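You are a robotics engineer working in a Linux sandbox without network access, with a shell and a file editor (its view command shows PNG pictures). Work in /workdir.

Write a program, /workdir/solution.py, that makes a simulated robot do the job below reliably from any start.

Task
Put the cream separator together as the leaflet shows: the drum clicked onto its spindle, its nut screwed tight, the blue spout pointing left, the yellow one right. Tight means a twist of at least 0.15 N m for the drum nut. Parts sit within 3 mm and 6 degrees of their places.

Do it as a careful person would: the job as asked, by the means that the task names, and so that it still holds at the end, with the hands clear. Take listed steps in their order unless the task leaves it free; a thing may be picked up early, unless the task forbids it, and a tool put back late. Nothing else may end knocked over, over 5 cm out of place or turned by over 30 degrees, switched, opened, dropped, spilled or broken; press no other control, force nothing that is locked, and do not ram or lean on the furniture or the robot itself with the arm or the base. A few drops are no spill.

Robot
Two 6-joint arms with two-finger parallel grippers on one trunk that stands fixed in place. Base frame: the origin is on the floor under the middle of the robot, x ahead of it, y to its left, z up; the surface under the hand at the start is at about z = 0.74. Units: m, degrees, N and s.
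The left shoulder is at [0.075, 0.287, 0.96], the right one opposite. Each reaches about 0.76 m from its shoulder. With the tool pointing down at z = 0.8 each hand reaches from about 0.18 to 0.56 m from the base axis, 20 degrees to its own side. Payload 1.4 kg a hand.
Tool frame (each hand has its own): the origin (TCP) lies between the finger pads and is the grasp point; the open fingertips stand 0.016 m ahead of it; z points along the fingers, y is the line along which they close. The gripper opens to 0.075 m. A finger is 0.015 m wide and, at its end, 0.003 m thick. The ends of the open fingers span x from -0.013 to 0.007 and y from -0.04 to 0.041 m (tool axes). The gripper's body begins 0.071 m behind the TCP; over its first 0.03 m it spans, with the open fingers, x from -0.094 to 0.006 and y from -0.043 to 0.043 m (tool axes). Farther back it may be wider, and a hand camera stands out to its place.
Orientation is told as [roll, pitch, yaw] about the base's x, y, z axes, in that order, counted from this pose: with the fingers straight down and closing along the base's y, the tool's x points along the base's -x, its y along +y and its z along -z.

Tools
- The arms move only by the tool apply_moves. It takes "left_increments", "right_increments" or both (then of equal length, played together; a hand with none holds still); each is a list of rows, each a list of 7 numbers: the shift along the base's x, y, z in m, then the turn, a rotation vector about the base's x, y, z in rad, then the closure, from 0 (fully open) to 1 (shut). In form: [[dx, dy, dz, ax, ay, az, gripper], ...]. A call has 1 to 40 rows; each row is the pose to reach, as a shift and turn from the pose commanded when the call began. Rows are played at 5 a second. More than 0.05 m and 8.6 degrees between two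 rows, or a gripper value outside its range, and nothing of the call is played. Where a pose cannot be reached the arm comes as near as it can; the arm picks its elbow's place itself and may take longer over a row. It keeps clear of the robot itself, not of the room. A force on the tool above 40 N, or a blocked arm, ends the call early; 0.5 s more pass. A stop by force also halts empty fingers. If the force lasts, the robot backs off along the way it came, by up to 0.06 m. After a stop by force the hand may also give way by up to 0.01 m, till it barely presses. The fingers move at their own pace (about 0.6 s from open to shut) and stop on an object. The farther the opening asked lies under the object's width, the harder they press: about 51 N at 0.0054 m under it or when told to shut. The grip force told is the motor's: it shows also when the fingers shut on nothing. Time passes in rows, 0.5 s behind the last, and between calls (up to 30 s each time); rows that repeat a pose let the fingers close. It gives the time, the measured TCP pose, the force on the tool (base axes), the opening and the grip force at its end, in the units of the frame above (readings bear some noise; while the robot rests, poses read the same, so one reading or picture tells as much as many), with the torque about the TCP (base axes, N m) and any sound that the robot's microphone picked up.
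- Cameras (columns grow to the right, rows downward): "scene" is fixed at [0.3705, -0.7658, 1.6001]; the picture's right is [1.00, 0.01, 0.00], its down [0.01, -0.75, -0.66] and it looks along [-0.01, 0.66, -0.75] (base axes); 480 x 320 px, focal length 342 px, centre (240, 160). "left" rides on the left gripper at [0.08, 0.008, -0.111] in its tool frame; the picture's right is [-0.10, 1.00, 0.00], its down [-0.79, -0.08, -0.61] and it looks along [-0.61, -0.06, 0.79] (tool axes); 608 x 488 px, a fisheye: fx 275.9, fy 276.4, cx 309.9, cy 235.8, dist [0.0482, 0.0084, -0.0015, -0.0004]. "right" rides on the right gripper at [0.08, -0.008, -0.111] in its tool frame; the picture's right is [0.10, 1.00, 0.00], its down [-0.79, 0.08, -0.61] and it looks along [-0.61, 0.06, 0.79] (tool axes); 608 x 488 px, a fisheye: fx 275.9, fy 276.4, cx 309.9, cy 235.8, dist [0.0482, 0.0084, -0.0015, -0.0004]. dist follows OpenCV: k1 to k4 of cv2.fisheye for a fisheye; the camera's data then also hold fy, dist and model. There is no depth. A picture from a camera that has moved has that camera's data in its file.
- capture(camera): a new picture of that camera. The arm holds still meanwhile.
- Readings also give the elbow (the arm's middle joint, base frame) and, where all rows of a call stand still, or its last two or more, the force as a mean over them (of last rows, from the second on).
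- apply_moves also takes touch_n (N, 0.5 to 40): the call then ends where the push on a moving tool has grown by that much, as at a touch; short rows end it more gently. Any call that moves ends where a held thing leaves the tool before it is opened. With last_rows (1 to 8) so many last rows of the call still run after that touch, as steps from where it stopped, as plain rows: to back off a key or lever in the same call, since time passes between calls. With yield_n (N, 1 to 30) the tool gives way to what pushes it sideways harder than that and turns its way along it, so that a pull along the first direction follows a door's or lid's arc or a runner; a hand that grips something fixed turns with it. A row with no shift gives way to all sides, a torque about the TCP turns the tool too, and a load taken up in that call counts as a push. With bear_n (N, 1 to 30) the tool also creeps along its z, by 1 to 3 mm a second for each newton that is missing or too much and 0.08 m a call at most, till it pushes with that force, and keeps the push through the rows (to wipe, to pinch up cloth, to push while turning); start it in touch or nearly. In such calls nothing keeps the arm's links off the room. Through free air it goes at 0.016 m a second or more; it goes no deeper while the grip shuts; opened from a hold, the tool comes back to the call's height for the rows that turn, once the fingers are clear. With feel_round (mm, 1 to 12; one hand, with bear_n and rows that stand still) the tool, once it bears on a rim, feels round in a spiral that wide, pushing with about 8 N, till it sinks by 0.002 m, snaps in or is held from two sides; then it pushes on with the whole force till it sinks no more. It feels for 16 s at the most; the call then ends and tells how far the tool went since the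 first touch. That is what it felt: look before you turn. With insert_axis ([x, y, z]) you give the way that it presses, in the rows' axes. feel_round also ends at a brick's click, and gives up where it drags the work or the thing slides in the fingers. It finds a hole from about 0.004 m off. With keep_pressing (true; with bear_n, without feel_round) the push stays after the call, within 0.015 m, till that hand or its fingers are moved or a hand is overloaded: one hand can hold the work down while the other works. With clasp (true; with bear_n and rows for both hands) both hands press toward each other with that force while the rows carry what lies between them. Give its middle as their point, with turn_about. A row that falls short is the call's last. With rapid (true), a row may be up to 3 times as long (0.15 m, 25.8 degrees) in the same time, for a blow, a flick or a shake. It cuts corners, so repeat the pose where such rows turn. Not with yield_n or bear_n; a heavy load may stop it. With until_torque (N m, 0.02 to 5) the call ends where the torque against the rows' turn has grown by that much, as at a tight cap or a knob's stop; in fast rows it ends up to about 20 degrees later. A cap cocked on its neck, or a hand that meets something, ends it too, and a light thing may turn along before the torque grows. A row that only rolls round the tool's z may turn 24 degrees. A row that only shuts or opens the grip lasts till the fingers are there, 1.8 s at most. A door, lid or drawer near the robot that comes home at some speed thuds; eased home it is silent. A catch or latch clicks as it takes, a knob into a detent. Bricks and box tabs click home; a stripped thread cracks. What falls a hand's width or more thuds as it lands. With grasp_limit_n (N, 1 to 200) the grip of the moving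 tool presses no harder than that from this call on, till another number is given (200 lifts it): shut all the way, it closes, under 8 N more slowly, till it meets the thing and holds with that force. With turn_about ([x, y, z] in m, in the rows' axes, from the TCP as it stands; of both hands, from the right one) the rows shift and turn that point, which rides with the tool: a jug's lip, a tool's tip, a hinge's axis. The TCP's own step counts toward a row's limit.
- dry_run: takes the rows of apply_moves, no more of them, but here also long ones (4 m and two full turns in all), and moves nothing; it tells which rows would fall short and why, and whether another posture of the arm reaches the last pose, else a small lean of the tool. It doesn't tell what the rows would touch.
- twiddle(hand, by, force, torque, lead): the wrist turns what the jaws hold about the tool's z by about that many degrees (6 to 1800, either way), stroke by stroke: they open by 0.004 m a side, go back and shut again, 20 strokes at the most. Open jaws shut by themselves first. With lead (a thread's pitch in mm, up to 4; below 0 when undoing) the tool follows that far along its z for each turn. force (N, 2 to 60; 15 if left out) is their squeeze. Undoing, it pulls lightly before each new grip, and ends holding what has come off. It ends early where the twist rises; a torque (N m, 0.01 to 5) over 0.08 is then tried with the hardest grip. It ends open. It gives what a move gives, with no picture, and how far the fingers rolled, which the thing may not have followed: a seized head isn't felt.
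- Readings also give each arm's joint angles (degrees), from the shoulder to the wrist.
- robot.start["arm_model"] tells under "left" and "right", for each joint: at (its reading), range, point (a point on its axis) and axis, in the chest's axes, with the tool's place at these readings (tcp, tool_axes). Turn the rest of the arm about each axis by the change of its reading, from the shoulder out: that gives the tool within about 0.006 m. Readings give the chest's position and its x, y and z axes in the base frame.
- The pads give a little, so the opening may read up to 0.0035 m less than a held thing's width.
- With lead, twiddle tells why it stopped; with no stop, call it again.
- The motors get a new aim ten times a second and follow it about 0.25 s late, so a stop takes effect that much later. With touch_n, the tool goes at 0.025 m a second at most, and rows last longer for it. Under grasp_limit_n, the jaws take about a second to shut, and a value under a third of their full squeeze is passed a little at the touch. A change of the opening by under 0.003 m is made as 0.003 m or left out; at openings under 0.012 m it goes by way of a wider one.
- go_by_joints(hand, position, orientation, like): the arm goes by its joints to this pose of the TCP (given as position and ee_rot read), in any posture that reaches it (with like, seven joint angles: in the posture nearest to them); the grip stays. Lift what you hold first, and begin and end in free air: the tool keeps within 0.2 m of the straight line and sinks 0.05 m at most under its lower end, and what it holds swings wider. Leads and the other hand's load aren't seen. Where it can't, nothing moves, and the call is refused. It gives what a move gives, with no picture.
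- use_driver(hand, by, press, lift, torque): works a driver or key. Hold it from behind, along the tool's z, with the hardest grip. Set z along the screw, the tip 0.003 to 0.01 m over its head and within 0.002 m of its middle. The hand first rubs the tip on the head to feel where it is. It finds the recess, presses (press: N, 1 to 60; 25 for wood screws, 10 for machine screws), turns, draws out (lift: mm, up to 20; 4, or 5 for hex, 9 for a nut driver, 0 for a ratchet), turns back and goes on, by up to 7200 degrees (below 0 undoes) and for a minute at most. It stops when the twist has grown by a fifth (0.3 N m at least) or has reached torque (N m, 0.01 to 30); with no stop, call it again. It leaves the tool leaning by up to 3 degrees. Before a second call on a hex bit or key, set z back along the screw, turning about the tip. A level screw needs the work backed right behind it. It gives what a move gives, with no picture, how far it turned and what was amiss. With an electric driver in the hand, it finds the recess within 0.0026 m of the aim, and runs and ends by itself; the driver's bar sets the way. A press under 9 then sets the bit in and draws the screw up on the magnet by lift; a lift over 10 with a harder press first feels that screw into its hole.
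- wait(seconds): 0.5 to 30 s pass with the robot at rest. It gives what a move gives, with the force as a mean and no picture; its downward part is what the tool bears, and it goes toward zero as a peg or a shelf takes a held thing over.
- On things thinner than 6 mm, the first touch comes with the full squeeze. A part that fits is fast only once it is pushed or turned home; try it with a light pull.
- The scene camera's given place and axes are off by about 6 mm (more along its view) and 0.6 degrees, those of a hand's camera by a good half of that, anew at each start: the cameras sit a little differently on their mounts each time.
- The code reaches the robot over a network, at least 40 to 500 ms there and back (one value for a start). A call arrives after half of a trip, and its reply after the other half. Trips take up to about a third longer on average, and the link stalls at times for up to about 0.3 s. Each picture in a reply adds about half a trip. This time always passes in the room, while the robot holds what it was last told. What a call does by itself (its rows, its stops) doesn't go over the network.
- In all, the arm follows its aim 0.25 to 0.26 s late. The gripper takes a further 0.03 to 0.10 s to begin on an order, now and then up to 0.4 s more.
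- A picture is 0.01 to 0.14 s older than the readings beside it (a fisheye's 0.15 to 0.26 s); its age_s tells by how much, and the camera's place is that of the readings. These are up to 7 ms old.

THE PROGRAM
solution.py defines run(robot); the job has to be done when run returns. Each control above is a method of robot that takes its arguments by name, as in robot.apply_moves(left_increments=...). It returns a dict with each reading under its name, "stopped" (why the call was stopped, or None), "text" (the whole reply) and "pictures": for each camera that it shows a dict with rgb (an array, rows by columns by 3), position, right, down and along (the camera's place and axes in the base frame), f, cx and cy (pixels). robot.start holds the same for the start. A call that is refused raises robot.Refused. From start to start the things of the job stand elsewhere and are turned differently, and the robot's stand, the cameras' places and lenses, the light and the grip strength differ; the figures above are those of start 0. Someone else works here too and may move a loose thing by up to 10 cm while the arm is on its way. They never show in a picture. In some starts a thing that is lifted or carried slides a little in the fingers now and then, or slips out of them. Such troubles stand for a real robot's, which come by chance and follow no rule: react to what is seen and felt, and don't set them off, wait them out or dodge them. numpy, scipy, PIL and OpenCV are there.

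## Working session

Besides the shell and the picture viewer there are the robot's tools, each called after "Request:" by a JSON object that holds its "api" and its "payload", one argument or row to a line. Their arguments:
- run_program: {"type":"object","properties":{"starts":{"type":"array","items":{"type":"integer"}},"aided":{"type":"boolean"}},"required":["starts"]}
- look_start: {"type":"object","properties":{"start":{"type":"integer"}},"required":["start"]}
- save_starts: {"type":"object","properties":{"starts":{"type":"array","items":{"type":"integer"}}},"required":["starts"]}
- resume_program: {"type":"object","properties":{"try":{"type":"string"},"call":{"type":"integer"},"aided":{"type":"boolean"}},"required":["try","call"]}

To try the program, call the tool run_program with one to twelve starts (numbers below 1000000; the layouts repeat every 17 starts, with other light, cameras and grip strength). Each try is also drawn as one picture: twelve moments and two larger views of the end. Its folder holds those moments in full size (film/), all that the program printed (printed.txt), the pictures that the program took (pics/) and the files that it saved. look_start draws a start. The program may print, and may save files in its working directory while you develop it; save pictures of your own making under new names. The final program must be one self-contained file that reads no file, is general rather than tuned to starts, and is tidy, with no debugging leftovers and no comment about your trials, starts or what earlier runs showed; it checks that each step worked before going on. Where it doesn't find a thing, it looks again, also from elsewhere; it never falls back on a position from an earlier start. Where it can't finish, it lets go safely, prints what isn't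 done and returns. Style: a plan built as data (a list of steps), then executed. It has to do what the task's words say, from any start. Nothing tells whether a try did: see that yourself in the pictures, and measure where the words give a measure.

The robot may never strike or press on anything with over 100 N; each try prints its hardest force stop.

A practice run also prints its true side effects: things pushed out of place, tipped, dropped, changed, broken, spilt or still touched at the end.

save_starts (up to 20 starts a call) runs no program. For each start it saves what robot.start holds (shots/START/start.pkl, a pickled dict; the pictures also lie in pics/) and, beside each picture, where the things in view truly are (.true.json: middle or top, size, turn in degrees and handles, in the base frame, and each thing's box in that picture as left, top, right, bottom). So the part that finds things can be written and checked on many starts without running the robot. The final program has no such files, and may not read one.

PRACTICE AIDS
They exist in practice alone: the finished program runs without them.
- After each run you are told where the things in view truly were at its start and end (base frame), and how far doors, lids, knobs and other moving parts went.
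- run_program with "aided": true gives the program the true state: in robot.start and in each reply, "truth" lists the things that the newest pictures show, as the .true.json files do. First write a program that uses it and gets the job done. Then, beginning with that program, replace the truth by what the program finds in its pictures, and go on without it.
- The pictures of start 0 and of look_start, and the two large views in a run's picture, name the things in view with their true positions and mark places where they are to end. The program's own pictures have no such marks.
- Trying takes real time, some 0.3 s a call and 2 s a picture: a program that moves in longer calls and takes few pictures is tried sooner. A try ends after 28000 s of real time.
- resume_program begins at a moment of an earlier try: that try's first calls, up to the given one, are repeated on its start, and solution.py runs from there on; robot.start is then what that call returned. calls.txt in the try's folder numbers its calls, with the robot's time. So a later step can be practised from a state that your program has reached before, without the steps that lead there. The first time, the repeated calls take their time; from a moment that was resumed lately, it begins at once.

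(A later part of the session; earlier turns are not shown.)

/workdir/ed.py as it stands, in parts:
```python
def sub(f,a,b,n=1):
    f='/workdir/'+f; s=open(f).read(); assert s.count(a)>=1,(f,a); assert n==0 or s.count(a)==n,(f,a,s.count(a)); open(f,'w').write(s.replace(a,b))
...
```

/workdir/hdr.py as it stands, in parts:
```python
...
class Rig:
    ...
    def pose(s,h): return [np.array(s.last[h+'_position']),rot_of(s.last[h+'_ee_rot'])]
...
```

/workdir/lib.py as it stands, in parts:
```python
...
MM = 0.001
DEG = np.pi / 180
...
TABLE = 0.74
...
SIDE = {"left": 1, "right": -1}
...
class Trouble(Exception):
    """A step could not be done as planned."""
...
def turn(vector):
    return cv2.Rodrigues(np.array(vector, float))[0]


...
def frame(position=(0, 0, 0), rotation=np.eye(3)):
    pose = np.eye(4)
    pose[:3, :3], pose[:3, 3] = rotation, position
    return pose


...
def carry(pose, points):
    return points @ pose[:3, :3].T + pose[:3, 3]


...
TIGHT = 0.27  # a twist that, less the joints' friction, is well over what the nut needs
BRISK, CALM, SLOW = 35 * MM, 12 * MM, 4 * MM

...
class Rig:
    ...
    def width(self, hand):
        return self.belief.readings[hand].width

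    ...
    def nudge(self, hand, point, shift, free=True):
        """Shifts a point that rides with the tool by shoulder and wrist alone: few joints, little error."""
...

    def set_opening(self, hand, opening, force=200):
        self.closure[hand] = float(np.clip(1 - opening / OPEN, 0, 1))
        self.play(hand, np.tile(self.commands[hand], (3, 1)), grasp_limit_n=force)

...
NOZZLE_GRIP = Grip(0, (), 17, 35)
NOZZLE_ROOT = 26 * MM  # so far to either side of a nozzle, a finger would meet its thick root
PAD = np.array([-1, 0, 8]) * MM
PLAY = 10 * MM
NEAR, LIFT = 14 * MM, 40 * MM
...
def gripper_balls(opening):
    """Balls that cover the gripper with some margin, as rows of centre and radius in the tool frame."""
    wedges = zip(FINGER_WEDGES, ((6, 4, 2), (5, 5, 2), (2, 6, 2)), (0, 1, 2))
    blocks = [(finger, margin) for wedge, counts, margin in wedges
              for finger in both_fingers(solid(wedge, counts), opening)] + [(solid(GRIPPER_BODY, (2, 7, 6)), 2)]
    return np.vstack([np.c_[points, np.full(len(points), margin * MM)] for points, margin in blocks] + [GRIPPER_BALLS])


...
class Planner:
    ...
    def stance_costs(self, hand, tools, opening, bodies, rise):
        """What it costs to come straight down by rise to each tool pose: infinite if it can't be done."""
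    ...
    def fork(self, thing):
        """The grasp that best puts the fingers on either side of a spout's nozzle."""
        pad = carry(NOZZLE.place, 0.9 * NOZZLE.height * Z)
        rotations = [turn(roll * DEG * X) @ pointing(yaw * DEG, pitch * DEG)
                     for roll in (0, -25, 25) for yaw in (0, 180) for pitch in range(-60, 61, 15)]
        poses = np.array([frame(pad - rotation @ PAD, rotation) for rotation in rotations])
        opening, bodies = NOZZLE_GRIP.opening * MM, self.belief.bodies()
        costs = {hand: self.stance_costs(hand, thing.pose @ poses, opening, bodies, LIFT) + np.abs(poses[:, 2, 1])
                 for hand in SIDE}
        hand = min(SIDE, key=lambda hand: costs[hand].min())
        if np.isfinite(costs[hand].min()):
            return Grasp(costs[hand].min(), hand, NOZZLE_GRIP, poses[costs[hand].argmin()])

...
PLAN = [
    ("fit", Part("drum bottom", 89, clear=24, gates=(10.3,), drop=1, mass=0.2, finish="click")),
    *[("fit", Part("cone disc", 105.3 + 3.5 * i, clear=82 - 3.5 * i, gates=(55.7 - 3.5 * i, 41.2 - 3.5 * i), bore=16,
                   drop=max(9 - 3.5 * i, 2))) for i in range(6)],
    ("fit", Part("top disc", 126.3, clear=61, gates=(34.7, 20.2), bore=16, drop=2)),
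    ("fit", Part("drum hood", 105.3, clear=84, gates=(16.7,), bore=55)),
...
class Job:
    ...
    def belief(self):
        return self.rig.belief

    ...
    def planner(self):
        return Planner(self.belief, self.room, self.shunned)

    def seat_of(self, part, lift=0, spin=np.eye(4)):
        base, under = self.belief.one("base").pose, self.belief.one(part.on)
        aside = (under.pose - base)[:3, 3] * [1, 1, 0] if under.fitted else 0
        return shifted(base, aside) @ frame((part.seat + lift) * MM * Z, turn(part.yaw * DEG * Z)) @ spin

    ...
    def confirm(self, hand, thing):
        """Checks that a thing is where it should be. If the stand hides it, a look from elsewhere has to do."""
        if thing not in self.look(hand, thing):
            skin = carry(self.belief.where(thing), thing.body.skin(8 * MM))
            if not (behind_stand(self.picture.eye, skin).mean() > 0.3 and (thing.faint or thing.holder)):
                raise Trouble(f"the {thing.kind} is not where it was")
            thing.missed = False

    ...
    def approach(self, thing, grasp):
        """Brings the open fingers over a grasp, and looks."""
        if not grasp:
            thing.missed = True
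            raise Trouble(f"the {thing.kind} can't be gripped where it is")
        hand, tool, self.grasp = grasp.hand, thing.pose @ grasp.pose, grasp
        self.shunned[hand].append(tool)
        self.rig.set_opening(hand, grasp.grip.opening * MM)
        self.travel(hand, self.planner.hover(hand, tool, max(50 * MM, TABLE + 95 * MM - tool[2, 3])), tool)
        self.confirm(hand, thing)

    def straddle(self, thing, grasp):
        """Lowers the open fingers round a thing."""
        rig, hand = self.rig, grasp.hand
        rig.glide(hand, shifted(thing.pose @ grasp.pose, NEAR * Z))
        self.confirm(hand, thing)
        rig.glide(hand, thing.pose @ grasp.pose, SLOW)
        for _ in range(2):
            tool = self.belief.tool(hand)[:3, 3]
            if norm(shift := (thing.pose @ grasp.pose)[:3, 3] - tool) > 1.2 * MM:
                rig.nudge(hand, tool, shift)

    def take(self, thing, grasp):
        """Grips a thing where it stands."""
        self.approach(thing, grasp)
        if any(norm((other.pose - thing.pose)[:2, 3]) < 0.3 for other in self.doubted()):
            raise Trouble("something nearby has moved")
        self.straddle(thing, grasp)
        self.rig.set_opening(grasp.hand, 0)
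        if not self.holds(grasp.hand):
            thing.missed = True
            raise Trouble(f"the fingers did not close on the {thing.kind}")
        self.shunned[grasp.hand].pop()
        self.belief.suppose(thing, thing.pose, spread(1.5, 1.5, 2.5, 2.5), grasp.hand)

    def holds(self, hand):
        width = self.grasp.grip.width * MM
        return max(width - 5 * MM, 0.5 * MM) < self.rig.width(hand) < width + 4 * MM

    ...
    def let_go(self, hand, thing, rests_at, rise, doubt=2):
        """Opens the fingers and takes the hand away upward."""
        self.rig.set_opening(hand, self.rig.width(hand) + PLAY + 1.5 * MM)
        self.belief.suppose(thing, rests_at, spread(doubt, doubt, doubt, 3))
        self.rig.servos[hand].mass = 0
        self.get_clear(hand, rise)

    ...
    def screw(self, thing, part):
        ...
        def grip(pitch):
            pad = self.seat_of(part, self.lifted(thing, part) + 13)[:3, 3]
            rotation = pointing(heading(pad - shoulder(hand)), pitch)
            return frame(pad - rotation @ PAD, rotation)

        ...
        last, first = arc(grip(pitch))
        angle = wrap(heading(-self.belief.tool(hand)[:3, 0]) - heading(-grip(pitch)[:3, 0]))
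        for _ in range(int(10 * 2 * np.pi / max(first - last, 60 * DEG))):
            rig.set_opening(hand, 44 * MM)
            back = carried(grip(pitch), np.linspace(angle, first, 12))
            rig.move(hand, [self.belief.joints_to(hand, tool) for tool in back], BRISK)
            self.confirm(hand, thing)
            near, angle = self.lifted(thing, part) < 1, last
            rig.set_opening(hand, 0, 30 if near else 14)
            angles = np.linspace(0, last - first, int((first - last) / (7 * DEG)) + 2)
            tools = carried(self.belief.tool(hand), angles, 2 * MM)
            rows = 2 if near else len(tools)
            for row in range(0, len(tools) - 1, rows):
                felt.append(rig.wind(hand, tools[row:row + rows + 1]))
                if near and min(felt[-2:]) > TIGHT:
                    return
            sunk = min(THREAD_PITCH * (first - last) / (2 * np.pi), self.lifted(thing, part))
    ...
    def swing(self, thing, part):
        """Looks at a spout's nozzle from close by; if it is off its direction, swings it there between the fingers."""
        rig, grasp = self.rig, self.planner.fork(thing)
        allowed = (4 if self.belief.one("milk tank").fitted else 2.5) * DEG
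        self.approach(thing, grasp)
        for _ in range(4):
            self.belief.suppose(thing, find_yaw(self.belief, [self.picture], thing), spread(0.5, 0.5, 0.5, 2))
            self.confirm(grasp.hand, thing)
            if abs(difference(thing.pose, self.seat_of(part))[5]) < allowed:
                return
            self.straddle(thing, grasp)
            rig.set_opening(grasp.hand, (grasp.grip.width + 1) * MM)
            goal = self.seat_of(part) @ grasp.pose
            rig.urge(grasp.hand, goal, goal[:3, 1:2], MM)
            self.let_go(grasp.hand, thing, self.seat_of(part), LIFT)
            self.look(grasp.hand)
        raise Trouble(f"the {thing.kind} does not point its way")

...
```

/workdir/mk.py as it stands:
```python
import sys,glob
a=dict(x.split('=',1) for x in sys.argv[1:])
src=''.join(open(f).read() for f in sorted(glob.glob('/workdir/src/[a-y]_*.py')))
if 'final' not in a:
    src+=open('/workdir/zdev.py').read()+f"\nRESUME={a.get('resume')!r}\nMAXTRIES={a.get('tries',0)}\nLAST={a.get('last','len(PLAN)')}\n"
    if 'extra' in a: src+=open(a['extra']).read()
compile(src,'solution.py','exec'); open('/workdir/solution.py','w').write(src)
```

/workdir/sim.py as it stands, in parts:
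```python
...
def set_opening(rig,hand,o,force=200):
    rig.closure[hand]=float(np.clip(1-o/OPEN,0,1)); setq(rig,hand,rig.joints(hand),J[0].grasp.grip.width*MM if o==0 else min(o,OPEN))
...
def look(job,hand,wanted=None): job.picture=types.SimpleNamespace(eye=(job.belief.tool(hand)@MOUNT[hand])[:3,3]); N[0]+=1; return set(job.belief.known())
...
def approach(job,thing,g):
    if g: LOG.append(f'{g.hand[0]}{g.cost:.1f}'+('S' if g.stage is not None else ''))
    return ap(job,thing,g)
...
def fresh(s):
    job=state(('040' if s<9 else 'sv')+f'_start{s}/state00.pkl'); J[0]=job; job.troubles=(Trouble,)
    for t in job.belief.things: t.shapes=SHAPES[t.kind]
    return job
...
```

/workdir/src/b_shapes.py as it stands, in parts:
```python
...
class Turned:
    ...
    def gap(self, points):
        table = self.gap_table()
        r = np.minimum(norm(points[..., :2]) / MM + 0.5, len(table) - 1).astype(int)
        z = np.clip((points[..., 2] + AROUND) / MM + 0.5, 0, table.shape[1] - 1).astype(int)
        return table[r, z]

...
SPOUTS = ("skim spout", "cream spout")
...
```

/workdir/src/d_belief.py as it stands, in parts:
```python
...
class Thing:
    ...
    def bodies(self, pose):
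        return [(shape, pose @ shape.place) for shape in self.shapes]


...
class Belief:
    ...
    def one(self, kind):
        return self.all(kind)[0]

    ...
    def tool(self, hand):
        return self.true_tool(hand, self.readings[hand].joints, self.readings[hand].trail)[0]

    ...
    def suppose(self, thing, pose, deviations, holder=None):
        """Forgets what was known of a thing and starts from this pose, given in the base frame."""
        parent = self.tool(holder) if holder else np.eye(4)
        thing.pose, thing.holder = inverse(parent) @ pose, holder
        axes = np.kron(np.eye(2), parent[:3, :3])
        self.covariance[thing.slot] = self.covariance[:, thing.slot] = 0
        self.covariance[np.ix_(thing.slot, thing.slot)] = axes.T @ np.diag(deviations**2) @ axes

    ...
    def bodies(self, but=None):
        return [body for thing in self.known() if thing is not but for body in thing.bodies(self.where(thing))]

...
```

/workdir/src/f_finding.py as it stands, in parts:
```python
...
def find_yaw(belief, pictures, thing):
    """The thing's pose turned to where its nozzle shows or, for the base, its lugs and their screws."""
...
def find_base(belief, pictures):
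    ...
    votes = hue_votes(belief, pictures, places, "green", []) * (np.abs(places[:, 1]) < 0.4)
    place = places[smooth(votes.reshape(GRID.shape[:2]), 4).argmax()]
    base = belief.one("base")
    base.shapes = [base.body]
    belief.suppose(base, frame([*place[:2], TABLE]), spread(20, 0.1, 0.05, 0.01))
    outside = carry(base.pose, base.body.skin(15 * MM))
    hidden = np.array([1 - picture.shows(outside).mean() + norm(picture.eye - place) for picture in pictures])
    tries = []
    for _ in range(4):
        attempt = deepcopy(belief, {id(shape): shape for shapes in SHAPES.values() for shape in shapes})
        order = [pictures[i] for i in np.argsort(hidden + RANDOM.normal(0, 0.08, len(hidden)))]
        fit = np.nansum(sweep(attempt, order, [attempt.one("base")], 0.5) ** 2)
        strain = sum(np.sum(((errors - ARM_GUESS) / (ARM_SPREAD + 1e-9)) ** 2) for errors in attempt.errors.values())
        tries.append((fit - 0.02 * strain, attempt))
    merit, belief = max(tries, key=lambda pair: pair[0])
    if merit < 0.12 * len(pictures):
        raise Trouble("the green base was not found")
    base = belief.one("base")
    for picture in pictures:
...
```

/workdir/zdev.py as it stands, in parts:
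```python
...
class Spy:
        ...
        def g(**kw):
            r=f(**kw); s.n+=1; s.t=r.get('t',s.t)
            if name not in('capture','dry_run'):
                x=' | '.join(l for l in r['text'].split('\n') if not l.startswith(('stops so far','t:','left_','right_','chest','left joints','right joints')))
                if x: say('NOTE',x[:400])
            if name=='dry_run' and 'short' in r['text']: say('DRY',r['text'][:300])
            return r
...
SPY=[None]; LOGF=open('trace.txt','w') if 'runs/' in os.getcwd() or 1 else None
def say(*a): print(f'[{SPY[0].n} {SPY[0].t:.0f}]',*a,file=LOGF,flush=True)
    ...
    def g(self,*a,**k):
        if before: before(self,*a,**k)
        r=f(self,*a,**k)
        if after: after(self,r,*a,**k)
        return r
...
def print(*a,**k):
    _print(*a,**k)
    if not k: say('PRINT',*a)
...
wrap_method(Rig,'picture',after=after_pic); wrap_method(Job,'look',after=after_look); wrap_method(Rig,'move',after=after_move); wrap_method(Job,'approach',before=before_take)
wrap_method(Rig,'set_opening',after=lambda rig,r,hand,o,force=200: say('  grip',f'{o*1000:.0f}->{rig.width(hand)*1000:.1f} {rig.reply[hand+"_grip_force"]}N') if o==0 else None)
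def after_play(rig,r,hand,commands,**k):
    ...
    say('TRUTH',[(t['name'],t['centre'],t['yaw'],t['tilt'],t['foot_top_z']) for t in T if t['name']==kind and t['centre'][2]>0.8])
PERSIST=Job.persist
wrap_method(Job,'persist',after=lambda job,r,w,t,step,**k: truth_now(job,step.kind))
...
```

```bash
cd /workdir && export OMP_NUM_THREADS=1 OPENBLAS_NUM_THREADS=1 && cut -c1-60 runs/060_start65/pics/533_left.json; echo; cat ed.py; sed -n 107,112p src/f_finding.py; python3 - <<'EOF'
from ed import *
sub(H,'''        opening, bodies = NOZZLE_GRIP.opening * MM, self.belief.bodies()
        costs = {hand: self.stance_costs(hand, thing.pose @ poses, opening, bodies, LIFT) + np.abs(poses[:, 2, 1])
                 for hand in SIDE}
''','''        opening, walls = NOZZLE_GRIP.opening * MM, self.belief.bodies(but=thing) + [(thing.body, thing.pose)]
        balls = gripper_balls(NOZZLE_GRIP.width * MM)
        gaps = [(self.room.gap(carry(thing.pose @ pose, balls[:, :3]), walls) - balls[:, 3]).min() for pose in poses]
        own = np.abs(poses[:, 2, 1]) + np.maximum(NOZZLE_ROOM - np.array(gaps), 0) / (2 * MM)
        costs = {hand: self.stance_costs(hand, thing.pose @ poses, opening, self.belief.bodies(), LIFT) + own
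                 for hand in SIDE}
''')
sub(H,'''        """The grasp that best puts the fingers on either side of a spout's nozzle."""''','''        """The grasp that best puts the fingers on either side of a spout's nozzle, well away from the stack."""''')
sub(H,'''PAD = np.array([-1, 0, 8]) * MM
''','''NOZZLE_ROOM = 20 * MM  # what the hand keeps from the stack while it swings a nozzle
PAD = np.array([-1, 0, 8]) * MM
''')
sub(G,'''BRISK, CALM, SLOW''','''LIGHT_GRIP, FIRM_GRIP, FULL_GRIP = 14, 30, 200
BRISK, CALM, SLOW''')
sub(G,'def set_opening(self, hand, opening, force=200):','def set_opening(self, hand, opening, force=FULL_GRIP):')
sub(I,'rig.set_opening(hand, 0, 30 if near else 14)','rig.set_opening(hand, 0, FIRM_GRIP if near else LIGHT_GRIP)')
sub(I,'''        """Brings the open fingers over a grasp, and looks."""''','''        """Brings the open fingers over a grasp."""''')
sub(I,''' TABLE + 95 * MM - tool[2, 3])), tool)
        self.confirm(hand, thing)
''',''' TABLE + 95 * MM - tool[2, 3])), tool)
''')
sub(I,'''        """Lowers the open fingers round a thing."""''','''        """Lowers the open fingers round a thing, and checks that nothing holds the hand up."""''')
sub(I,'''                rig.nudge(hand, tool, shift)

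''','''                rig.nudge(hand, tool, shift)
        if (self.belief.tool(hand) - thing.pose @ grasp.pose)[2, 3] > 4 * MM:
            raise Trouble(f"the hand does not get down to the {thing.kind}")

''')
sub(I,'''        """Grips a thing where it stands."""
        self.approach(thing, grasp)
''','''        """Grips a thing where it stands: lightly at first, and fully if the fingers have come to its width."""
        self.approach(thing, grasp)
        self.confirm(grasp.hand, thing)
''')
sub(I,'''        self.rig.set_opening(grasp.hand, 0)
        if not self.holds(grasp.hand):
            thing.missed = True
            raise Trouble(f"the fingers did not close on the {thing.kind}")
''','''        for force in (LIGHT_GRIP, FULL_GRIP):
            self.rig.set_opening(grasp.hand, 0, force)
            if not self.holds(grasp.hand):
                thing.missed = True
                raise Trouble(f"the fingers did not close on the {thing.kind}")
''')
sub(I,'''        for _ in range(4):
            self.belief.suppose(thing, find_yaw(''','''        for _ in range(4):
            self.look(grasp.hand)
            self.belief.suppose(thing, find_yaw(''')
sub(I,'''            self.let_go(grasp.hand, thing, self.seat_of(part), LIFT)
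            self.look(grasp.hand)
''','''            self.let_go(grasp.hand, thing, self.seat_of(part), LIFT)
''')
sub(I,'rig.set_opening(grasp.hand, (grasp.grip.width + 1) * MM)','rig.set_opening(grasp.hand, (grasp.grip.width + 1) * MM, LIGHT_GRIP)')
EOF
diff -r src src_bak6 | grep -c '^[<>]'; awk 'length>120' src/*.py; grep -n "approach(" src/*.py; cat >> forks.py <<'EOF'
EOF
cat > forks2.py <<'EOF'
from sim import *
PARTS={p.kind:p for a,p in PLAN if a=='fit'}
for s in range(17):
    job=fresh(s); B=job.belief; out=[]
    for t in B.things:
        if t.kind!='base' and t.kind not in ('milk tank','float chamber','milk float','tank stopper'): t.pose=job.seat_of(PARTS[t.kind]); t.fitted=True
    for full in (0,1):
        if full:
            for k in ('milk tank','float chamber','milk float','tank stopper'): t=B.one(k); t.pose=job.seat_of(PARTS[k]); t.fitted=True
        for k in SPOUTS:
            th=B.one(k); keep=th.pose; o=[]
            for off in (0,-25,25):
                th.pose=keep@frame(rotation=turn(off*DEG*Z)); g=job.planner.fork(th)
                o.append(f'{g.hand[0]}{g.cost:.1f}'+(f'{"in" if g.pose[0,0]<0 else "out"}{np.arcsin(g.pose[0,2])/DEG:.0f}' if off==0 else '') if g else 'NONE')
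            th.pose=keep; out.append('/'.join(o))
    print(s,*out,sep='  ')
EOF
python3 forks2.py
```

```text
{"position": [0.3543, 0.2376, 0.9478], "right": [0.9958, -0.

def sub(f,a,b,n=1):
    f='/workdir/'+f; s=open(f).read(); assert s.count(a)>=1,(f,a); assert n==0 or s.count(a)==n,(f,a,s.count(a)); open(f,'w').write(s.replace(a,b))
def between(f,a,b,new):
    f='/workdir/'+f; s=open(f).read(); assert s.count(a)==1,(f,a,s.count(a)); i=s.index(a); j=s.index(b,i) if b else len(s); open(f,'w').write(s[:i]+new+s[j:])
A,B_,C,D,E_,F,G,H,I=['src/'+x+'.py' for x in 'a_geometry b_shapes c_picture d_belief e_room f_finding g_rig h_planning i_job'.split()]
        merit = sum(votes(carry(tube.place, shares * tube.height * Z), thing.hue) for tube in (NOZZLE, NOZZLE_TIP))
    merit = sum(np.roll(merit, k) * (5 - abs(k)) for k in range(-4, 5))
    return thing.pose @ frame(rotation=turn(yaws[merit.argmax()] * Z))


def sweep(belief, pictures, things, least=LEAST_QUALITY):
38
src/i_job.py:340:    def approach(self, thing, grasp):
src/i_job.py:365:        self.approach(thing, grasp)
src/i_job.py:652:        self.approach(thing, grasp)
0  l0.2in-15/l0.1/l0.1  r0.1out-15/r0.0/l0.5  l0.5in-45/l1.0/l1.0  r0.6out-60/r0.1/r1.0
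1  l0.2in-15/l0.4/l0.1  r0.2out-30/r0.0/l0.6  l0.5in-45/l1.0/l0.6  r0.6out-60/r0.2/r1.0
2  l0.2out-30/l0.1/l0.1  r0.1out-15/r0.0/r0.2  l0.6in-45/l0.4/l1.8  r0.7out-60/r1.3/r0.5
3  l0.3out-30/l0.2/l0.1  r0.1out-15/r0.0/l0.5  l0.6in-45/l1.0/l0.8  r0.7out-60/r0.3/r1.0
4  l0.2out-30/l0.1/l0.1  r0.1out-15/r0.0/l0.5  l0.6in-45/l1.0/l0.9  r0.7out-60/r0.3/r1.0
5  l0.2out-30/l0.2/l0.1  r0.1out-15/r0.0/r0.4  l0.7out-60/l0.5/l0.8  r0.6in-45/r0.6/r1.0
6  l0.2out-30/l0.2/l0.1  r0.1out-15/r0.0/l0.5  l0.6in-45/l1.0/l0.9  r0.7out-60/r0.4/r1.0
7  l0.2in0/l0.1/l0.1  r0.1out-15/r0.0/l0.2  l0.5in-45/l0.9/l1.2  r0.6out-60/r0.5/r0.5
8  l0.3out-30/l0.6/l0.1  r0.4in-30/r0.0/r0.5  l0.6in-45/l1.6/l0.3  r0.6in-45/r0.4/r7.4
9  l0.2out-30/l0.2/l0.0  r0.1out-15/r0.0/l0.5  l0.7out-60/l0.5/l1.6  r0.6in-45/r1.1/r1.0
10  l0.2out-30/l0.1/l0.1  r0.1out-15/r0.0/r0.2  l0.6in-45/l0.4/l2.0  r0.7out-60/r1.3/r0.5
11  l0.2out-30/l0.2/l0.0  r0.1out-15/r0.0/r0.3  l0.7out-60/l0.5/l1.4  r0.6in-45/r1.2/r1.0
12  l0.2in-15/l0.1/l0.1  l0.1in15/r0.0/l0.0  l0.5in-45/l0.6/l1.4  r0.6out-60/r0.4/r0.5
13  l0.2in0/l0.1/l0.2  l0.1in15/r0.0/l0.1  l0.5in-45/l0.9/l0.7  r0.5out-60/r0.1/r1.0
14  l0.2out-30/l0.1/l0.1  r0.1out-15/r0.0/r0.4  l0.6in-45/l0.4/l1.6  r0.7out-60/r1.0/r0.7
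15  l0.2out-30/l0.1/l0.1  r0.1out-15/r0.0/l0.5  l0.6in-45/l1.0/l0.9  r0.7out-60/r0.3/r1.0
16  l0.2in0/l0.1/l0.2  l0.1in15/r0.0/l0.1  l0.5in-45/l0.9/l0.7  r0.5out-60/r0.1/r1.0
```

```bash
cd /workdir && export OMP_NUM_THREADS=1 OPENBLAS_NUM_THREADS=1 && python3 - <<'EOF'
s=open('zdev.py').read()
if 'short of grasp' not in s:
    s=s.replace("PERSIST=Job.persist","""_straddle=Job.straddle
def straddle(job,thing,g):
    try: _straddle(job,thing,g)
    finally: say('  short of grasp',thing.kind,(job.belief.tool(g.hand)-thing.pose@g.pose)[:3,3]*1000)
Job.straddle=straddle
PERSIST=Job.persist""")
    s=s.replace("""{rig.reply[hand+"_grip_force"]}N')""","""{rig.reply[hand+"_grip_force"]}N limit{force}')""")
    open('zdev.py','w').write(s)
EOF
cat > x_turned.py <<'EOF'

def before(job):
    rng=np.random.default_rng(int(SPY[0].start['pictures']['scene']['rgb'].sum()))
    fit,aim=Job.fit,Job.aim; late=rng.random()<0.4
    def fit2(job,part):
        if part.kind in SPOUTS:
            off=rng.choice([-1,1])*rng.uniform(5,9 if late else 16); say('PRINT turned on purpose',part.kind,round(off),'late' if late else ''); part=replace(part,yaw=part.yaw+off)
        fit(job,part)
    def aim2(job,part):
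        if job.belief.one('milk tank').fitted or not late: aim(job,part)
    Job.fit,Job.aim=fit2,aim2
    return 0
EOF
(python3 sim.py 0 2 5 8 > sim_a.txt 2>&1 &) ; timeout 500 python3 sim.py 9 12 13 14 > sim_b.txt 2>&1; sleep 20; cat sim_a.txt sim_b.txt; python3 mk.py extra=x_turned.py
```

```text
0 bott:r2.4,l0.3 disc:r0.5 disc:r0.9 disc:r1.2 disc:r0.2 disc:r0.3 disc:r0.3 top:r0.3 hood:l0.1 nut:r0.5 skim:l0.3 crea:l0.5 skim:l0.1 crea:r0.2 cham:l0.6 floa:l1.7[-2 pass_gate/insert] tank:l0.8 stop:r0.9 skim:l0.6 crea:r0.6 | 60s rows2528 looks121
2 bott:r0.5 disc:r0.6 disc:r0.3 disc:r0.6 disc:r0.1 disc:r0.1 disc:r0.1 top:r0.1 hood:r0.1 nut:r0.3 floa:l2.6S(10s) skim:l0.2 crea:l0.4 skim:l0.2 crea:r0.0 cham:l0.6 floa:l0.5 tank:l0.8 stop:r0.5 skim:l1.1 crea:r0.6 | 71s rows2409 looks123
5 bott:l3.1,r0.3 disc:r0.2 disc:r0.2 disc:r0.1 disc:r0.1 disc:r0.1 disc:r0.2 top:r0.1 hood:r0.0 nut:r0.3 skim:l0.2 crea:l0.7 skim:l0.1 crea:r0.1 cham:l0.6 floa:r0.5 tank:l1.1 stop:r0.5 skim:l0.5 crea:r0.6 | 56s rows2453 looks121
8 bott:r4.9S,r2.4,r1.4(10s) disc:r0.4 disc:r0.4 disc:r0.4 disc:r0.4 disc:r0.4 disc:r0.4 top:r0.4 hood:r0.2 nut:r0.7 skim:l0.6 crea:l0.5 skim:l0.2 crea:r0.2 cham:l1.0 floa:r1.0[-1 pass_gate/insert] tank:l1.5 stop:r0.8 skim:l0.6 crea:r1.0 | 53s rows2460 looks126
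9 bott:r5.0S,r2.9,l0.4(15s) disc:r0.8 disc:r0.2 disc:r0.8 disc:r0.7 disc:r0.2 disc:r0.2 top:r0.2 hood:l0.6 nut:r0.3 floa:r2.6S skim:l1.0,HELD2lift crea:l0.5 skim:l0.3 crea:r0.2 cham:l0.6 floa:r1.6[-2 pass_gate/insert] tank:l0.8 stop:r0.5 skim:l0.8 crea:r0.5 | 77s rows2792 looks131
12 bott:l3.9,l0.3 disc:r1.2 disc:r1.4 disc:r0.3 disc:r0.4 disc:r1.0 disc:r0.4 top:r0.2 hood:l0.2 nut:r0.4 floa:l0.8S(13s) skim:l0.2 crea:l0.4 skim:l0.2 crea:r0.0 cham:l0.6 floa:l0.4 tank:l0.8 stop:r0.6 skim:l0.6 crea:r0.3 | 74s rows2593 looks126
13 bott:l0.5 disc:l0.5 disc:r0.6 disc:l0.4 disc:r0.4 disc:r0.5 disc:r0.4 top:r0.5 hood:l0.0 nut:l1.4 skim:l0.3 crea:l0.6 skim:l0.1 crea:l0.1 cham:l1.3 floa:l1.1[-1 pass_gate/insert] tank:l1.2 stop:r0.9 skim:l0.5 crea:r0.3 | 58s rows2384 looks118
14 bott:r5.1S,r2.6,l0.3(15s) disc:r0.8 disc:r0.5 disc:r0.3 disc:r0.7 disc:r0.2 disc:r0.2 top:r0.2 hood:l0.3 nut:r0.3 skim:l0.6 crea:l0.2 skim:l0.2 crea:r0.1 cham:l0.6 floa:l0.5 tank:l0.8 stop:r0.5 skim:l0.5 crea:r0.5 | 72s rows2609 looks126
```

Request:
{"api": "run_program", "payload": {
  "starts": [65,62,63,64,59,68,69,56,60,58],
  "aided": true
}}

```text
start 65: the program ran to its end; ended at 1331 s after 644 calls; force stops 0; side effects: none; picture: runs/062_start65/film.png
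truly, at the start (base frame, m): cone disc middle [0.243, -0.219, 0.771], turned -88.0 degrees; cone disc middle [0.246, -0.307, 0.771], turned -88.0 degrees; cone disc middle [0.25, -0.395, 0.771], turned -88.0 degrees; cone disc middle [0.331, -0.215, 0.771], turned -88.0 degrees; cone disc middle [0.334, -0.303, 0.771], turned -88.0 degrees; cone disc middle [0.337, -0.391, 0.771], turned -88.0 degrees; top disc middle [0.419, -0.212, 0.777], turned -88.0 degrees; drum hood middle [0.237, 0.137, 0.769], turned -78.0 degrees; skim spout middle [0.231, 0.306, 0.765], turned 86.0 degrees; cream spout middle [0.403, 0.2, 0.765], turned -95.0 degrees; float chamber middle [0.386, 0.435, 0.758], turned -64.0 degrees; milk float middle [0.505, 0.027, 0.748], turned -93.0 degrees; milk tank middle [0.611, 0.303, 0.79], turned -37.0 degrees; tank stopper middle [0.425, -0.388, 0.813], turned -88.0 degrees; drum bottom middle [0.234, -0.11, 0.762], turned 169.0 degrees; drum nut middle [0.44, -0.118, 0.746], turned 96.0 degrees
truly, at the end (base frame, m): skim spout middle [0.355, 0.069, 0.852], turned 92.0 degrees; cream spout middle [0.356, -0.009, 0.896], turned -90.0 degrees; float chamber middle [0.357, 0.03, 0.933], turned -139.0 degrees; milk tank middle [0.358, 0.031, 0.995], turned -83.0 degrees; tank stopper middle [0.358, 0.032, 1.015], turned -33.0 degrees; drying board middle [0.334, -0.303, 0.762], turned -88.0 degrees
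drum nut: the drum nut is not where it was

start 62: the program ran to its end; ended at 1346 s after 638 calls; force stops 0; side effects: none; picture: runs/062_start62/film.png
truly, at the start (base frame, m): cone disc middle [0.308, -0.242, 0.771], turned -90.0 degrees; cone disc middle [0.308, -0.33, 0.771], turned -90.0 degrees; cone disc middle [0.309, -0.418, 0.771], turned -90.0 degrees; cone disc middle [0.396, -0.241, 0.771], turned -90.0 degrees; cone disc middle [0.396, -0.329, 0.771], turned -90.0 degrees; cone disc middle [0.397, -0.417, 0.771], turned -90.0 degrees; top disc middle [0.484, -0.24, 0.777], turned -90.0 degrees; drum hood middle [0.495, -0.026, 0.769], turned 108.0 degrees; skim spout middle [0.23, 0.251, 0.765], turned 97.0 degrees; cream spout middle [0.381, 0.193, 0.765], turned 98.0 degrees; float chamber middle [0.301, 0.481, 0.758], turned 27.0 degrees; milk float middle [0.234, 0.029, 0.748], turned -92.0 degrees; milk tank middle [0.622, 0.231, 0.79], turned 123.0 degrees; tank stopper middle [0.485, -0.416, 0.813], turned -90.0 degrees; drum bottom middle [0.263, -0.075, 0.762], turned 70.0 degrees; drum nut middle [0.449, -0.132, 0.746], turned -136.0 degrees
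truly, at the end (base frame, m): skim spout middle [0.355, 0.019, 0.852], turned 92.0 degrees; cream spout middle [0.356, -0.058, 0.896], turned -90.0 degrees; float chamber middle [0.355, -0.02, 0.933], turned -52.0 degrees; milk tank middle [0.354, -0.02, 0.995], turned 76.0 degrees; tank stopper middle [0.354, -0.02, 1.015], turned -38.0 degrees; drying board middle [0.396, -0.329, 0.762], turned -90.0 degrees

start 63: the program ran to its end; ended at 1548 s after 669 calls; force stops 0; side effects: none; picture: runs/062_start63/film.png
truly, at the start (base frame, m): cone disc middle [0.207, -0.158, 0.771], turned -92.0 degrees; cone disc middle [0.203, -0.246, 0.771], turned -92.0 degrees; cone disc middle [0.2, -0.334, 0.771], turned -92.0 degrees; cone disc middle [0.294, -0.161, 0.771], turned -92.0 degrees; cone disc middle [0.291, -0.249, 0.771], turned -92.0 degrees; cone disc middle [0.288, -0.337, 0.771], turned -92.0 degrees; top disc middle [0.382, -0.164, 0.777], turned -92.0 degrees; drum hood middle [0.576, 0.139, 0.769], turned 73.0 degrees; skim spout middle [0.238, 0.39, 0.765], turned 97.0 degrees; cream spout middle [0.418, 0.237, 0.765], turned 86.0 degrees; float chamber middle [0.314, 0.601, 0.758], turned -83.0 degrees; milk float middle [0.422, -0.007, 0.748], turned 75.0 degrees; milk tank middle [0.624, 0.337, 0.79], turned 49.0 degrees; tank stopper middle [0.376, -0.34, 0.813], turned -92.0 degrees; drum bottom middle [0.236, 0.104, 0.762], turned 123.0 degrees; drum nut middle [0.428, -0.347, 0.753], turned 88.0 degrees
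truly, at the end (base frame, m): skim spout middle [0.354, 0.119, 0.852], turned 91.0 degrees; cream spout middle [0.355, 0.042, 0.896], turned -90.0 degrees; float chamber middle [0.355, 0.08, 0.933], turned -166.0 degrees; milk tank middle [0.355, 0.08, 0.995], turned 0.0 degrees; tank stopper middle [0.356, 0.081, 1.015], turned -11.0 degrees; drying board middle [0.291, -0.249, 0.762], turned -92.0 degrees

start 64: the program ran to its end; ended at 1442 s after 615 calls; force stops 0; side effects: none; picture: runs/062_start64/film.png
truly, at the start (base frame, m): cone disc middle [0.331, -0.146, 0.771], turned -76.0 degrees; cone disc middle [0.352, -0.231, 0.771], turned -76.0 degrees; cone disc middle [0.373, -0.317, 0.771], turned -76.0 degrees; cone disc middle [0.416, -0.125, 0.771], turned -76.0 degrees; cone disc middle [0.437, -0.21, 0.771], turned -76.0 degrees; cone disc middle [0.459, -0.295, 0.771], turned -76.0 degrees; top disc middle [0.501, -0.103, 0.777], turned -76.0 degrees; drum hood middle [0.313, 0.237, 0.769], turned -139.0 degrees; skim spout middle [0.297, 0.425, 0.765], turned 73.0 degrees; cream spout middle [0.49, 0.374, 0.765], turned 96.0 degrees; float chamber middle [0.689, 0.376, 0.758], turned 30.0 degrees; milk float middle [0.276, 0.134, 0.748], turned -118.0 degrees; milk tank middle [0.687, 0.166, 0.79], turned -103.0 degrees; tank stopper middle [0.544, -0.274, 0.813], turned -76.0 degrees; drum bottom middle [0.26, 0.027, 0.784], turned -115.0 degrees; drum nut middle [0.42, 0.04, 0.751], turned -43.0 degrees
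truly, at the end (base frame, m): skim spout middle [0.405, 0.169, 0.852], turned 92.0 degrees; cream spout middle [0.406, 0.091, 0.896], turned -91.0 degrees; float chamber middle [0.406, 0.13, 0.933], turned 8.0 degrees; milk tank middle [0.406, 0.129, 0.995], turned -102.0 degrees; tank stopper middle [0.406, 0.129, 1.015], turned -24.0 degrees

start 59: the program ran to its end; ended at 1509 s after 768 calls; force stops 0; side effects: none; picture: runs/062_start59/film.png
truly, at the start (base frame, m): cone disc middle [0.397, -0.216, 0.771], turned -85.0 degrees; cone disc middle [0.405, -0.304, 0.771], turned -85.0 degrees; cone disc middle [0.414, -0.392, 0.771], turned -85.0 degrees; cone disc middle [0.485, -0.208, 0.771], turned -85.0 degrees; cone disc middle [0.493, -0.296, 0.771], turned -85.0 degrees; cone disc middle [0.501, -0.383, 0.771], turned -85.0 degrees; top disc middle [0.572, -0.2, 0.777], turned -85.0 degrees; drum hood middle [0.394, 0.039, 0.769], turned 41.0 degrees; skim spout middle [0.384, 0.247, 0.765], turned 86.0 degrees; cream spout middle [0.526, 0.143, 0.765], turned -91.0 degrees; float chamber middle [0.486, 0.47, 0.758], turned -17.0 degrees; milk float middle [0.406, -0.065, 0.748], turned 93.0 degrees; milk tank middle [0.708, 0.257, 0.79], turned -91.0 degrees; tank stopper middle [0.589, -0.375, 0.813], turned -85.0 degrees; drum bottom middle [0.649, -0.057, 0.762], turned -19.0 degrees; drum nut middle [0.676, -0.255, 0.746], turned 36.0 degrees
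truly, at the end (base frame, m): skim spout middle [0.506, 0.019, 0.852], turned 91.0 degrees; cream spout middle [0.508, -0.06, 0.896], turned -88.0 degrees; float chamber middle [0.507, -0.022, 0.933], turned -95.0 degrees; milk tank middle [0.507, -0.021, 0.995], turned -136.0 degrees; tank stopper middle [0.506, -0.021, 1.015], turned -50.0 degrees; drying board middle [0.493, -0.296, 0.762], turned -85.0 degrees
drum bottom: the hand does not get down to the drum bottom
drum bottom: the right arm was stopped: stopped in row 10 (right hand): the held thing left the tool; the commanded pose is now the measured one
milk tank: the milk tank does not sit right

start 68: the program ran to its end; ended at 1441 s after 661 calls; force stops 0; side effects: none; picture: runs/062_start68/film.png
truly, at the start (base frame, m): cone disc middle [0.255, -0.142, 0.771], turned -91.0 degrees; cone disc middle [0.253, -0.23, 0.771], turned -91.0 degrees; cone disc middle [0.252, -0.318, 0.771], turned -91.0 degrees; cone disc middle [0.343, -0.144, 0.771], turned -91.0 degrees; cone disc middle [0.341, -0.232, 0.771], turned -91.0 degrees; cone disc middle [0.34, -0.32, 0.771], turned -91.0 degrees; top disc middle [0.431, -0.145, 0.777], turned -91.0 degrees; drum hood middle [0.281, 0.127, 0.769], turned 82.0 degrees; skim spout middle [0.282, 0.287, 0.765], turned 91.0 degrees; cream spout middle [0.423, 0.311, 0.765], turned 93.0 degrees; float chamber middle [0.503, 0.524, 0.758], turned 24.0 degrees; milk float middle [0.524, 0.069, 0.748], turned -125.0 degrees; milk tank middle [0.603, 0.228, 0.79], turned -100.0 degrees; tank stopper middle [0.428, -0.321, 0.813], turned -91.0 degrees; drum bottom middle [0.3, -0.002, 0.762], turned -9.0 degrees; drum nut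 middle [0.512, -0.134, 0.746], turned -156.0 degrees
truly, at the end (base frame, m): skim spout middle [0.405, 0.119, 0.852], turned 91.0 degrees; cream spout middle [0.405, 0.041, 0.896], turned -89.0 degrees; float chamber middle [0.405, 0.08, 0.933], turned -36.0 degrees; milk tank middle [0.404, 0.08, 0.995], turned -126.0 degrees; tank stopper middle [0.405, 0.08, 1.015], turned -61.0 degrees; drying board middle [0.341, -0.232, 0.762], turned -91.0 degrees

start 69: the program ran to its end; ended at 1360 s after 640 calls; force stops 0; side effects: none; picture: runs/062_start69/film.png
truly, at the start (base frame, m): cone disc middle [0.374, -0.136, 0.771], turned -92.0 degrees; cone disc middle [0.371, -0.224, 0.771], turned -92.0 degrees; cone disc middle [0.368, -0.312, 0.771], turned -92.0 degrees; cone disc middle [0.462, -0.139, 0.771], turned -92.0 degrees; cone disc middle [0.459, -0.227, 0.771], turned -92.0 degrees; cone disc middle [0.456, -0.315, 0.771], turned -92.0 degrees; top disc middle [0.55, -0.142, 0.777], turned -92.0 degrees; drum hood middle [0.33, 0.14, 0.769], turned -90.0 degrees; skim spout middle [0.335, 0.297, 0.765], turned 90.0 degrees; cream spout middle [0.48, 0.289, 0.765], turned 90.0 degrees; float chamber middle [0.481, 0.475, 0.758], turned -89.0 degrees; milk float middle [0.347, 0.063, 0.748], turned 90.0 degrees; milk tank middle [0.668, 0.198, 0.79], turned -32.0 degrees; tank stopper middle [0.544, -0.318, 0.813], turned -92.0 degrees; drum bottom middle [0.331, -0.028, 0.784], turned -92.0 degrees; drum nut middle [0.575, 0.003, 0.746], turned -129.0 degrees
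truly, at the end (base frame, m): skim spout middle [0.456, 0.119, 0.852], turned 91.0 degrees; cream spout middle [0.457, 0.042, 0.896], turned -89.0 degrees; float chamber middle [0.456, 0.08, 0.933], turned -147.0 degrees; milk tank middle [0.456, 0.08, 0.995], turned -77.0 degrees; tank stopper middle [0.456, 0.08, 1.015], turned -57.0 degrees

start 56: the program ran to its end; ended at 1416 s after 627 calls; force stops 0; side effects: none; picture: runs/062_start56/film.png
truly, at the start (base frame, m): cone disc middle [0.298, -0.256, 0.771], turned -93.0 degrees; cone disc middle [0.293, -0.343, 0.771], turned -93.0 degrees; cone disc middle [0.289, -0.431, 0.771], turned -93.0 degrees; cone disc middle [0.386, -0.26, 0.771], turned -93.0 degrees; cone disc middle [0.381, -0.348, 0.771], turned -93.0 degrees; cone disc middle [0.377, -0.436, 0.771], turned -93.0 degrees; top disc middle [0.473, -0.264, 0.777], turned -93.0 degrees; drum hood middle [0.492, -0.129, 0.769], turned -165.0 degrees; skim spout middle [0.286, 0.24, 0.765], turned 78.0 degrees; cream spout middle [0.461, 0.233, 0.765], turned 104.0 degrees; float chamber middle [0.379, 0.463, 0.758], turned -166.0 degrees; milk float middle [0.293, -0.122, 0.748], turned -49.0 degrees; milk tank middle [0.671, 0.135, 0.79], turned 154.0 degrees; tank stopper middle [0.465, -0.44, 0.813], turned -93.0 degrees; drum bottom middle [0.319, 0.073, 0.762], turned 2.0 degrees; drum nut middle [0.403, -0.147, 0.746], turned 95.0 degrees
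truly, at the end (base frame, m): skim spout middle [0.406, 0.018, 0.852], turned 91.0 degrees; cream spout middle [0.405, -0.059, 0.896], turned -91.0 degrees; float chamber middle [0.405, -0.02, 0.933], turned 120.0 degrees; milk tank middle [0.405, -0.019, 0.995], turned 115.0 degrees; tank stopper middle [0.405, -0.019, 1.015], turned -32.0 degrees; drying board middle [0.381, -0.348, 0.762], turned -93.0 degrees
skim spout: the skim spout is not where it was

start 60: the program ran to its end; ended at 1433 s after 668 calls; force stops 0; side effects: none; picture: runs/062_start60/film.png
truly, at the start (base frame, m): cone disc middle [0.232, -0.249, 0.771], turned -91.0 degrees; cone disc middle [0.23, -0.337, 0.771], turned -91.0 degrees; cone disc middle [0.229, -0.425, 0.771], turned -91.0 degrees; cone disc middle [0.32, -0.25, 0.771], turned -91.0 degrees; cone disc middle [0.318, -0.338, 0.771], turned -91.0 degrees; cone disc middle [0.317, -0.426, 0.771], turned -91.0 degrees; top disc middle [0.408, -0.251, 0.777], turned -91.0 degrees; drum hood middle [0.232, 0.106, 0.769], turned -84.0 degrees; skim spout middle [0.214, 0.256, 0.765], turned 87.0 degrees; cream spout middle [0.39, 0.235, 0.765], turned 74.0 degrees; float chamber middle [0.345, 0.485, 0.758], turned -22.0 degrees; milk float middle [0.218, -0.013, 0.748], turned -11.0 degrees; milk tank middle [0.6, 0.298, 0.79], turned 23.0 degrees; tank stopper middle [0.405, -0.427, 0.813], turned -91.0 degrees; drum bottom middle [0.295, -0.143, 0.762], turned -155.0 degrees; drum nut middle [0.496, -0.214, 0.746], turned 154.0 degrees
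truly, at the end (base frame, m): skim spout middle [0.353, 0.019, 0.852], turned 90.0 degrees; cream spout middle [0.354, -0.06, 0.896], turned -87.0 degrees; float chamber middle [0.353, -0.021, 0.933], turned -77.0 degrees; milk tank middle [0.354, -0.02, 0.995], turned -21.0 degrees; tank stopper middle [0.355, -0.018, 1.015], turned -24.0 degrees; drying board middle [0.318, -0.338, 0.762], turned -91.0 degrees

start 58: the program ran to its end; ended at 1413 s after 665 calls; force stops 0; side effects: none; picture: runs/062_start58/film.png
truly, at the start (base frame, m): cone disc middle [0.213, -0.161, 0.771], turned -92.0 degrees; cone disc middle [0.21, -0.248, 0.771], turned -92.0 degrees; cone disc middle [0.207, -0.336, 0.771], turned -92.0 degrees; cone disc middle [0.301, -0.164, 0.771], turned -92.0 degrees; cone disc middle [0.298, -0.252, 0.771], turned -92.0 degrees; cone disc middle [0.295, -0.34, 0.771], turned -92.0 degrees; top disc middle [0.389, -0.167, 0.777], turned -92.0 degrees; drum hood middle [0.44, -0.052, 0.769], turned -151.0 degrees; skim spout middle [0.236, 0.412, 0.765], turned 93.0 degrees; cream spout middle [0.383, 0.293, 0.765], turned 100.0 degrees; float chamber middle [0.466, 0.478, 0.758], turned -86.0 degrees; milk float middle [0.231, 0.145, 0.748], turned 93.0 degrees; milk tank middle [0.604, 0.292, 0.79], turned -68.0 degrees; tank stopper middle [0.383, -0.343, 0.813], turned -92.0 degrees; drum bottom middle [0.32, -0.02, 0.762], turned -39.0 degrees; drum nut middle [0.495, -0.182, 0.746], turned -153.0 degrees
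truly, at the end (base frame, m): skim spout middle [0.354, 0.117, 0.852], turned 92.0 degrees; cream spout middle [0.353, 0.041, 0.896], turned -91.0 degrees; float chamber middle [0.354, 0.08, 0.933], turned -144.0 degrees; milk tank middle [0.354, 0.081, 0.995], turned -107.0 degrees; tank stopper middle [0.355, 0.082, 1.015], turned -52.0 degrees; drying board middle [0.298, -0.252, 0.762], turned -92.0 degrees
milk float: the milk float is not where it was
```

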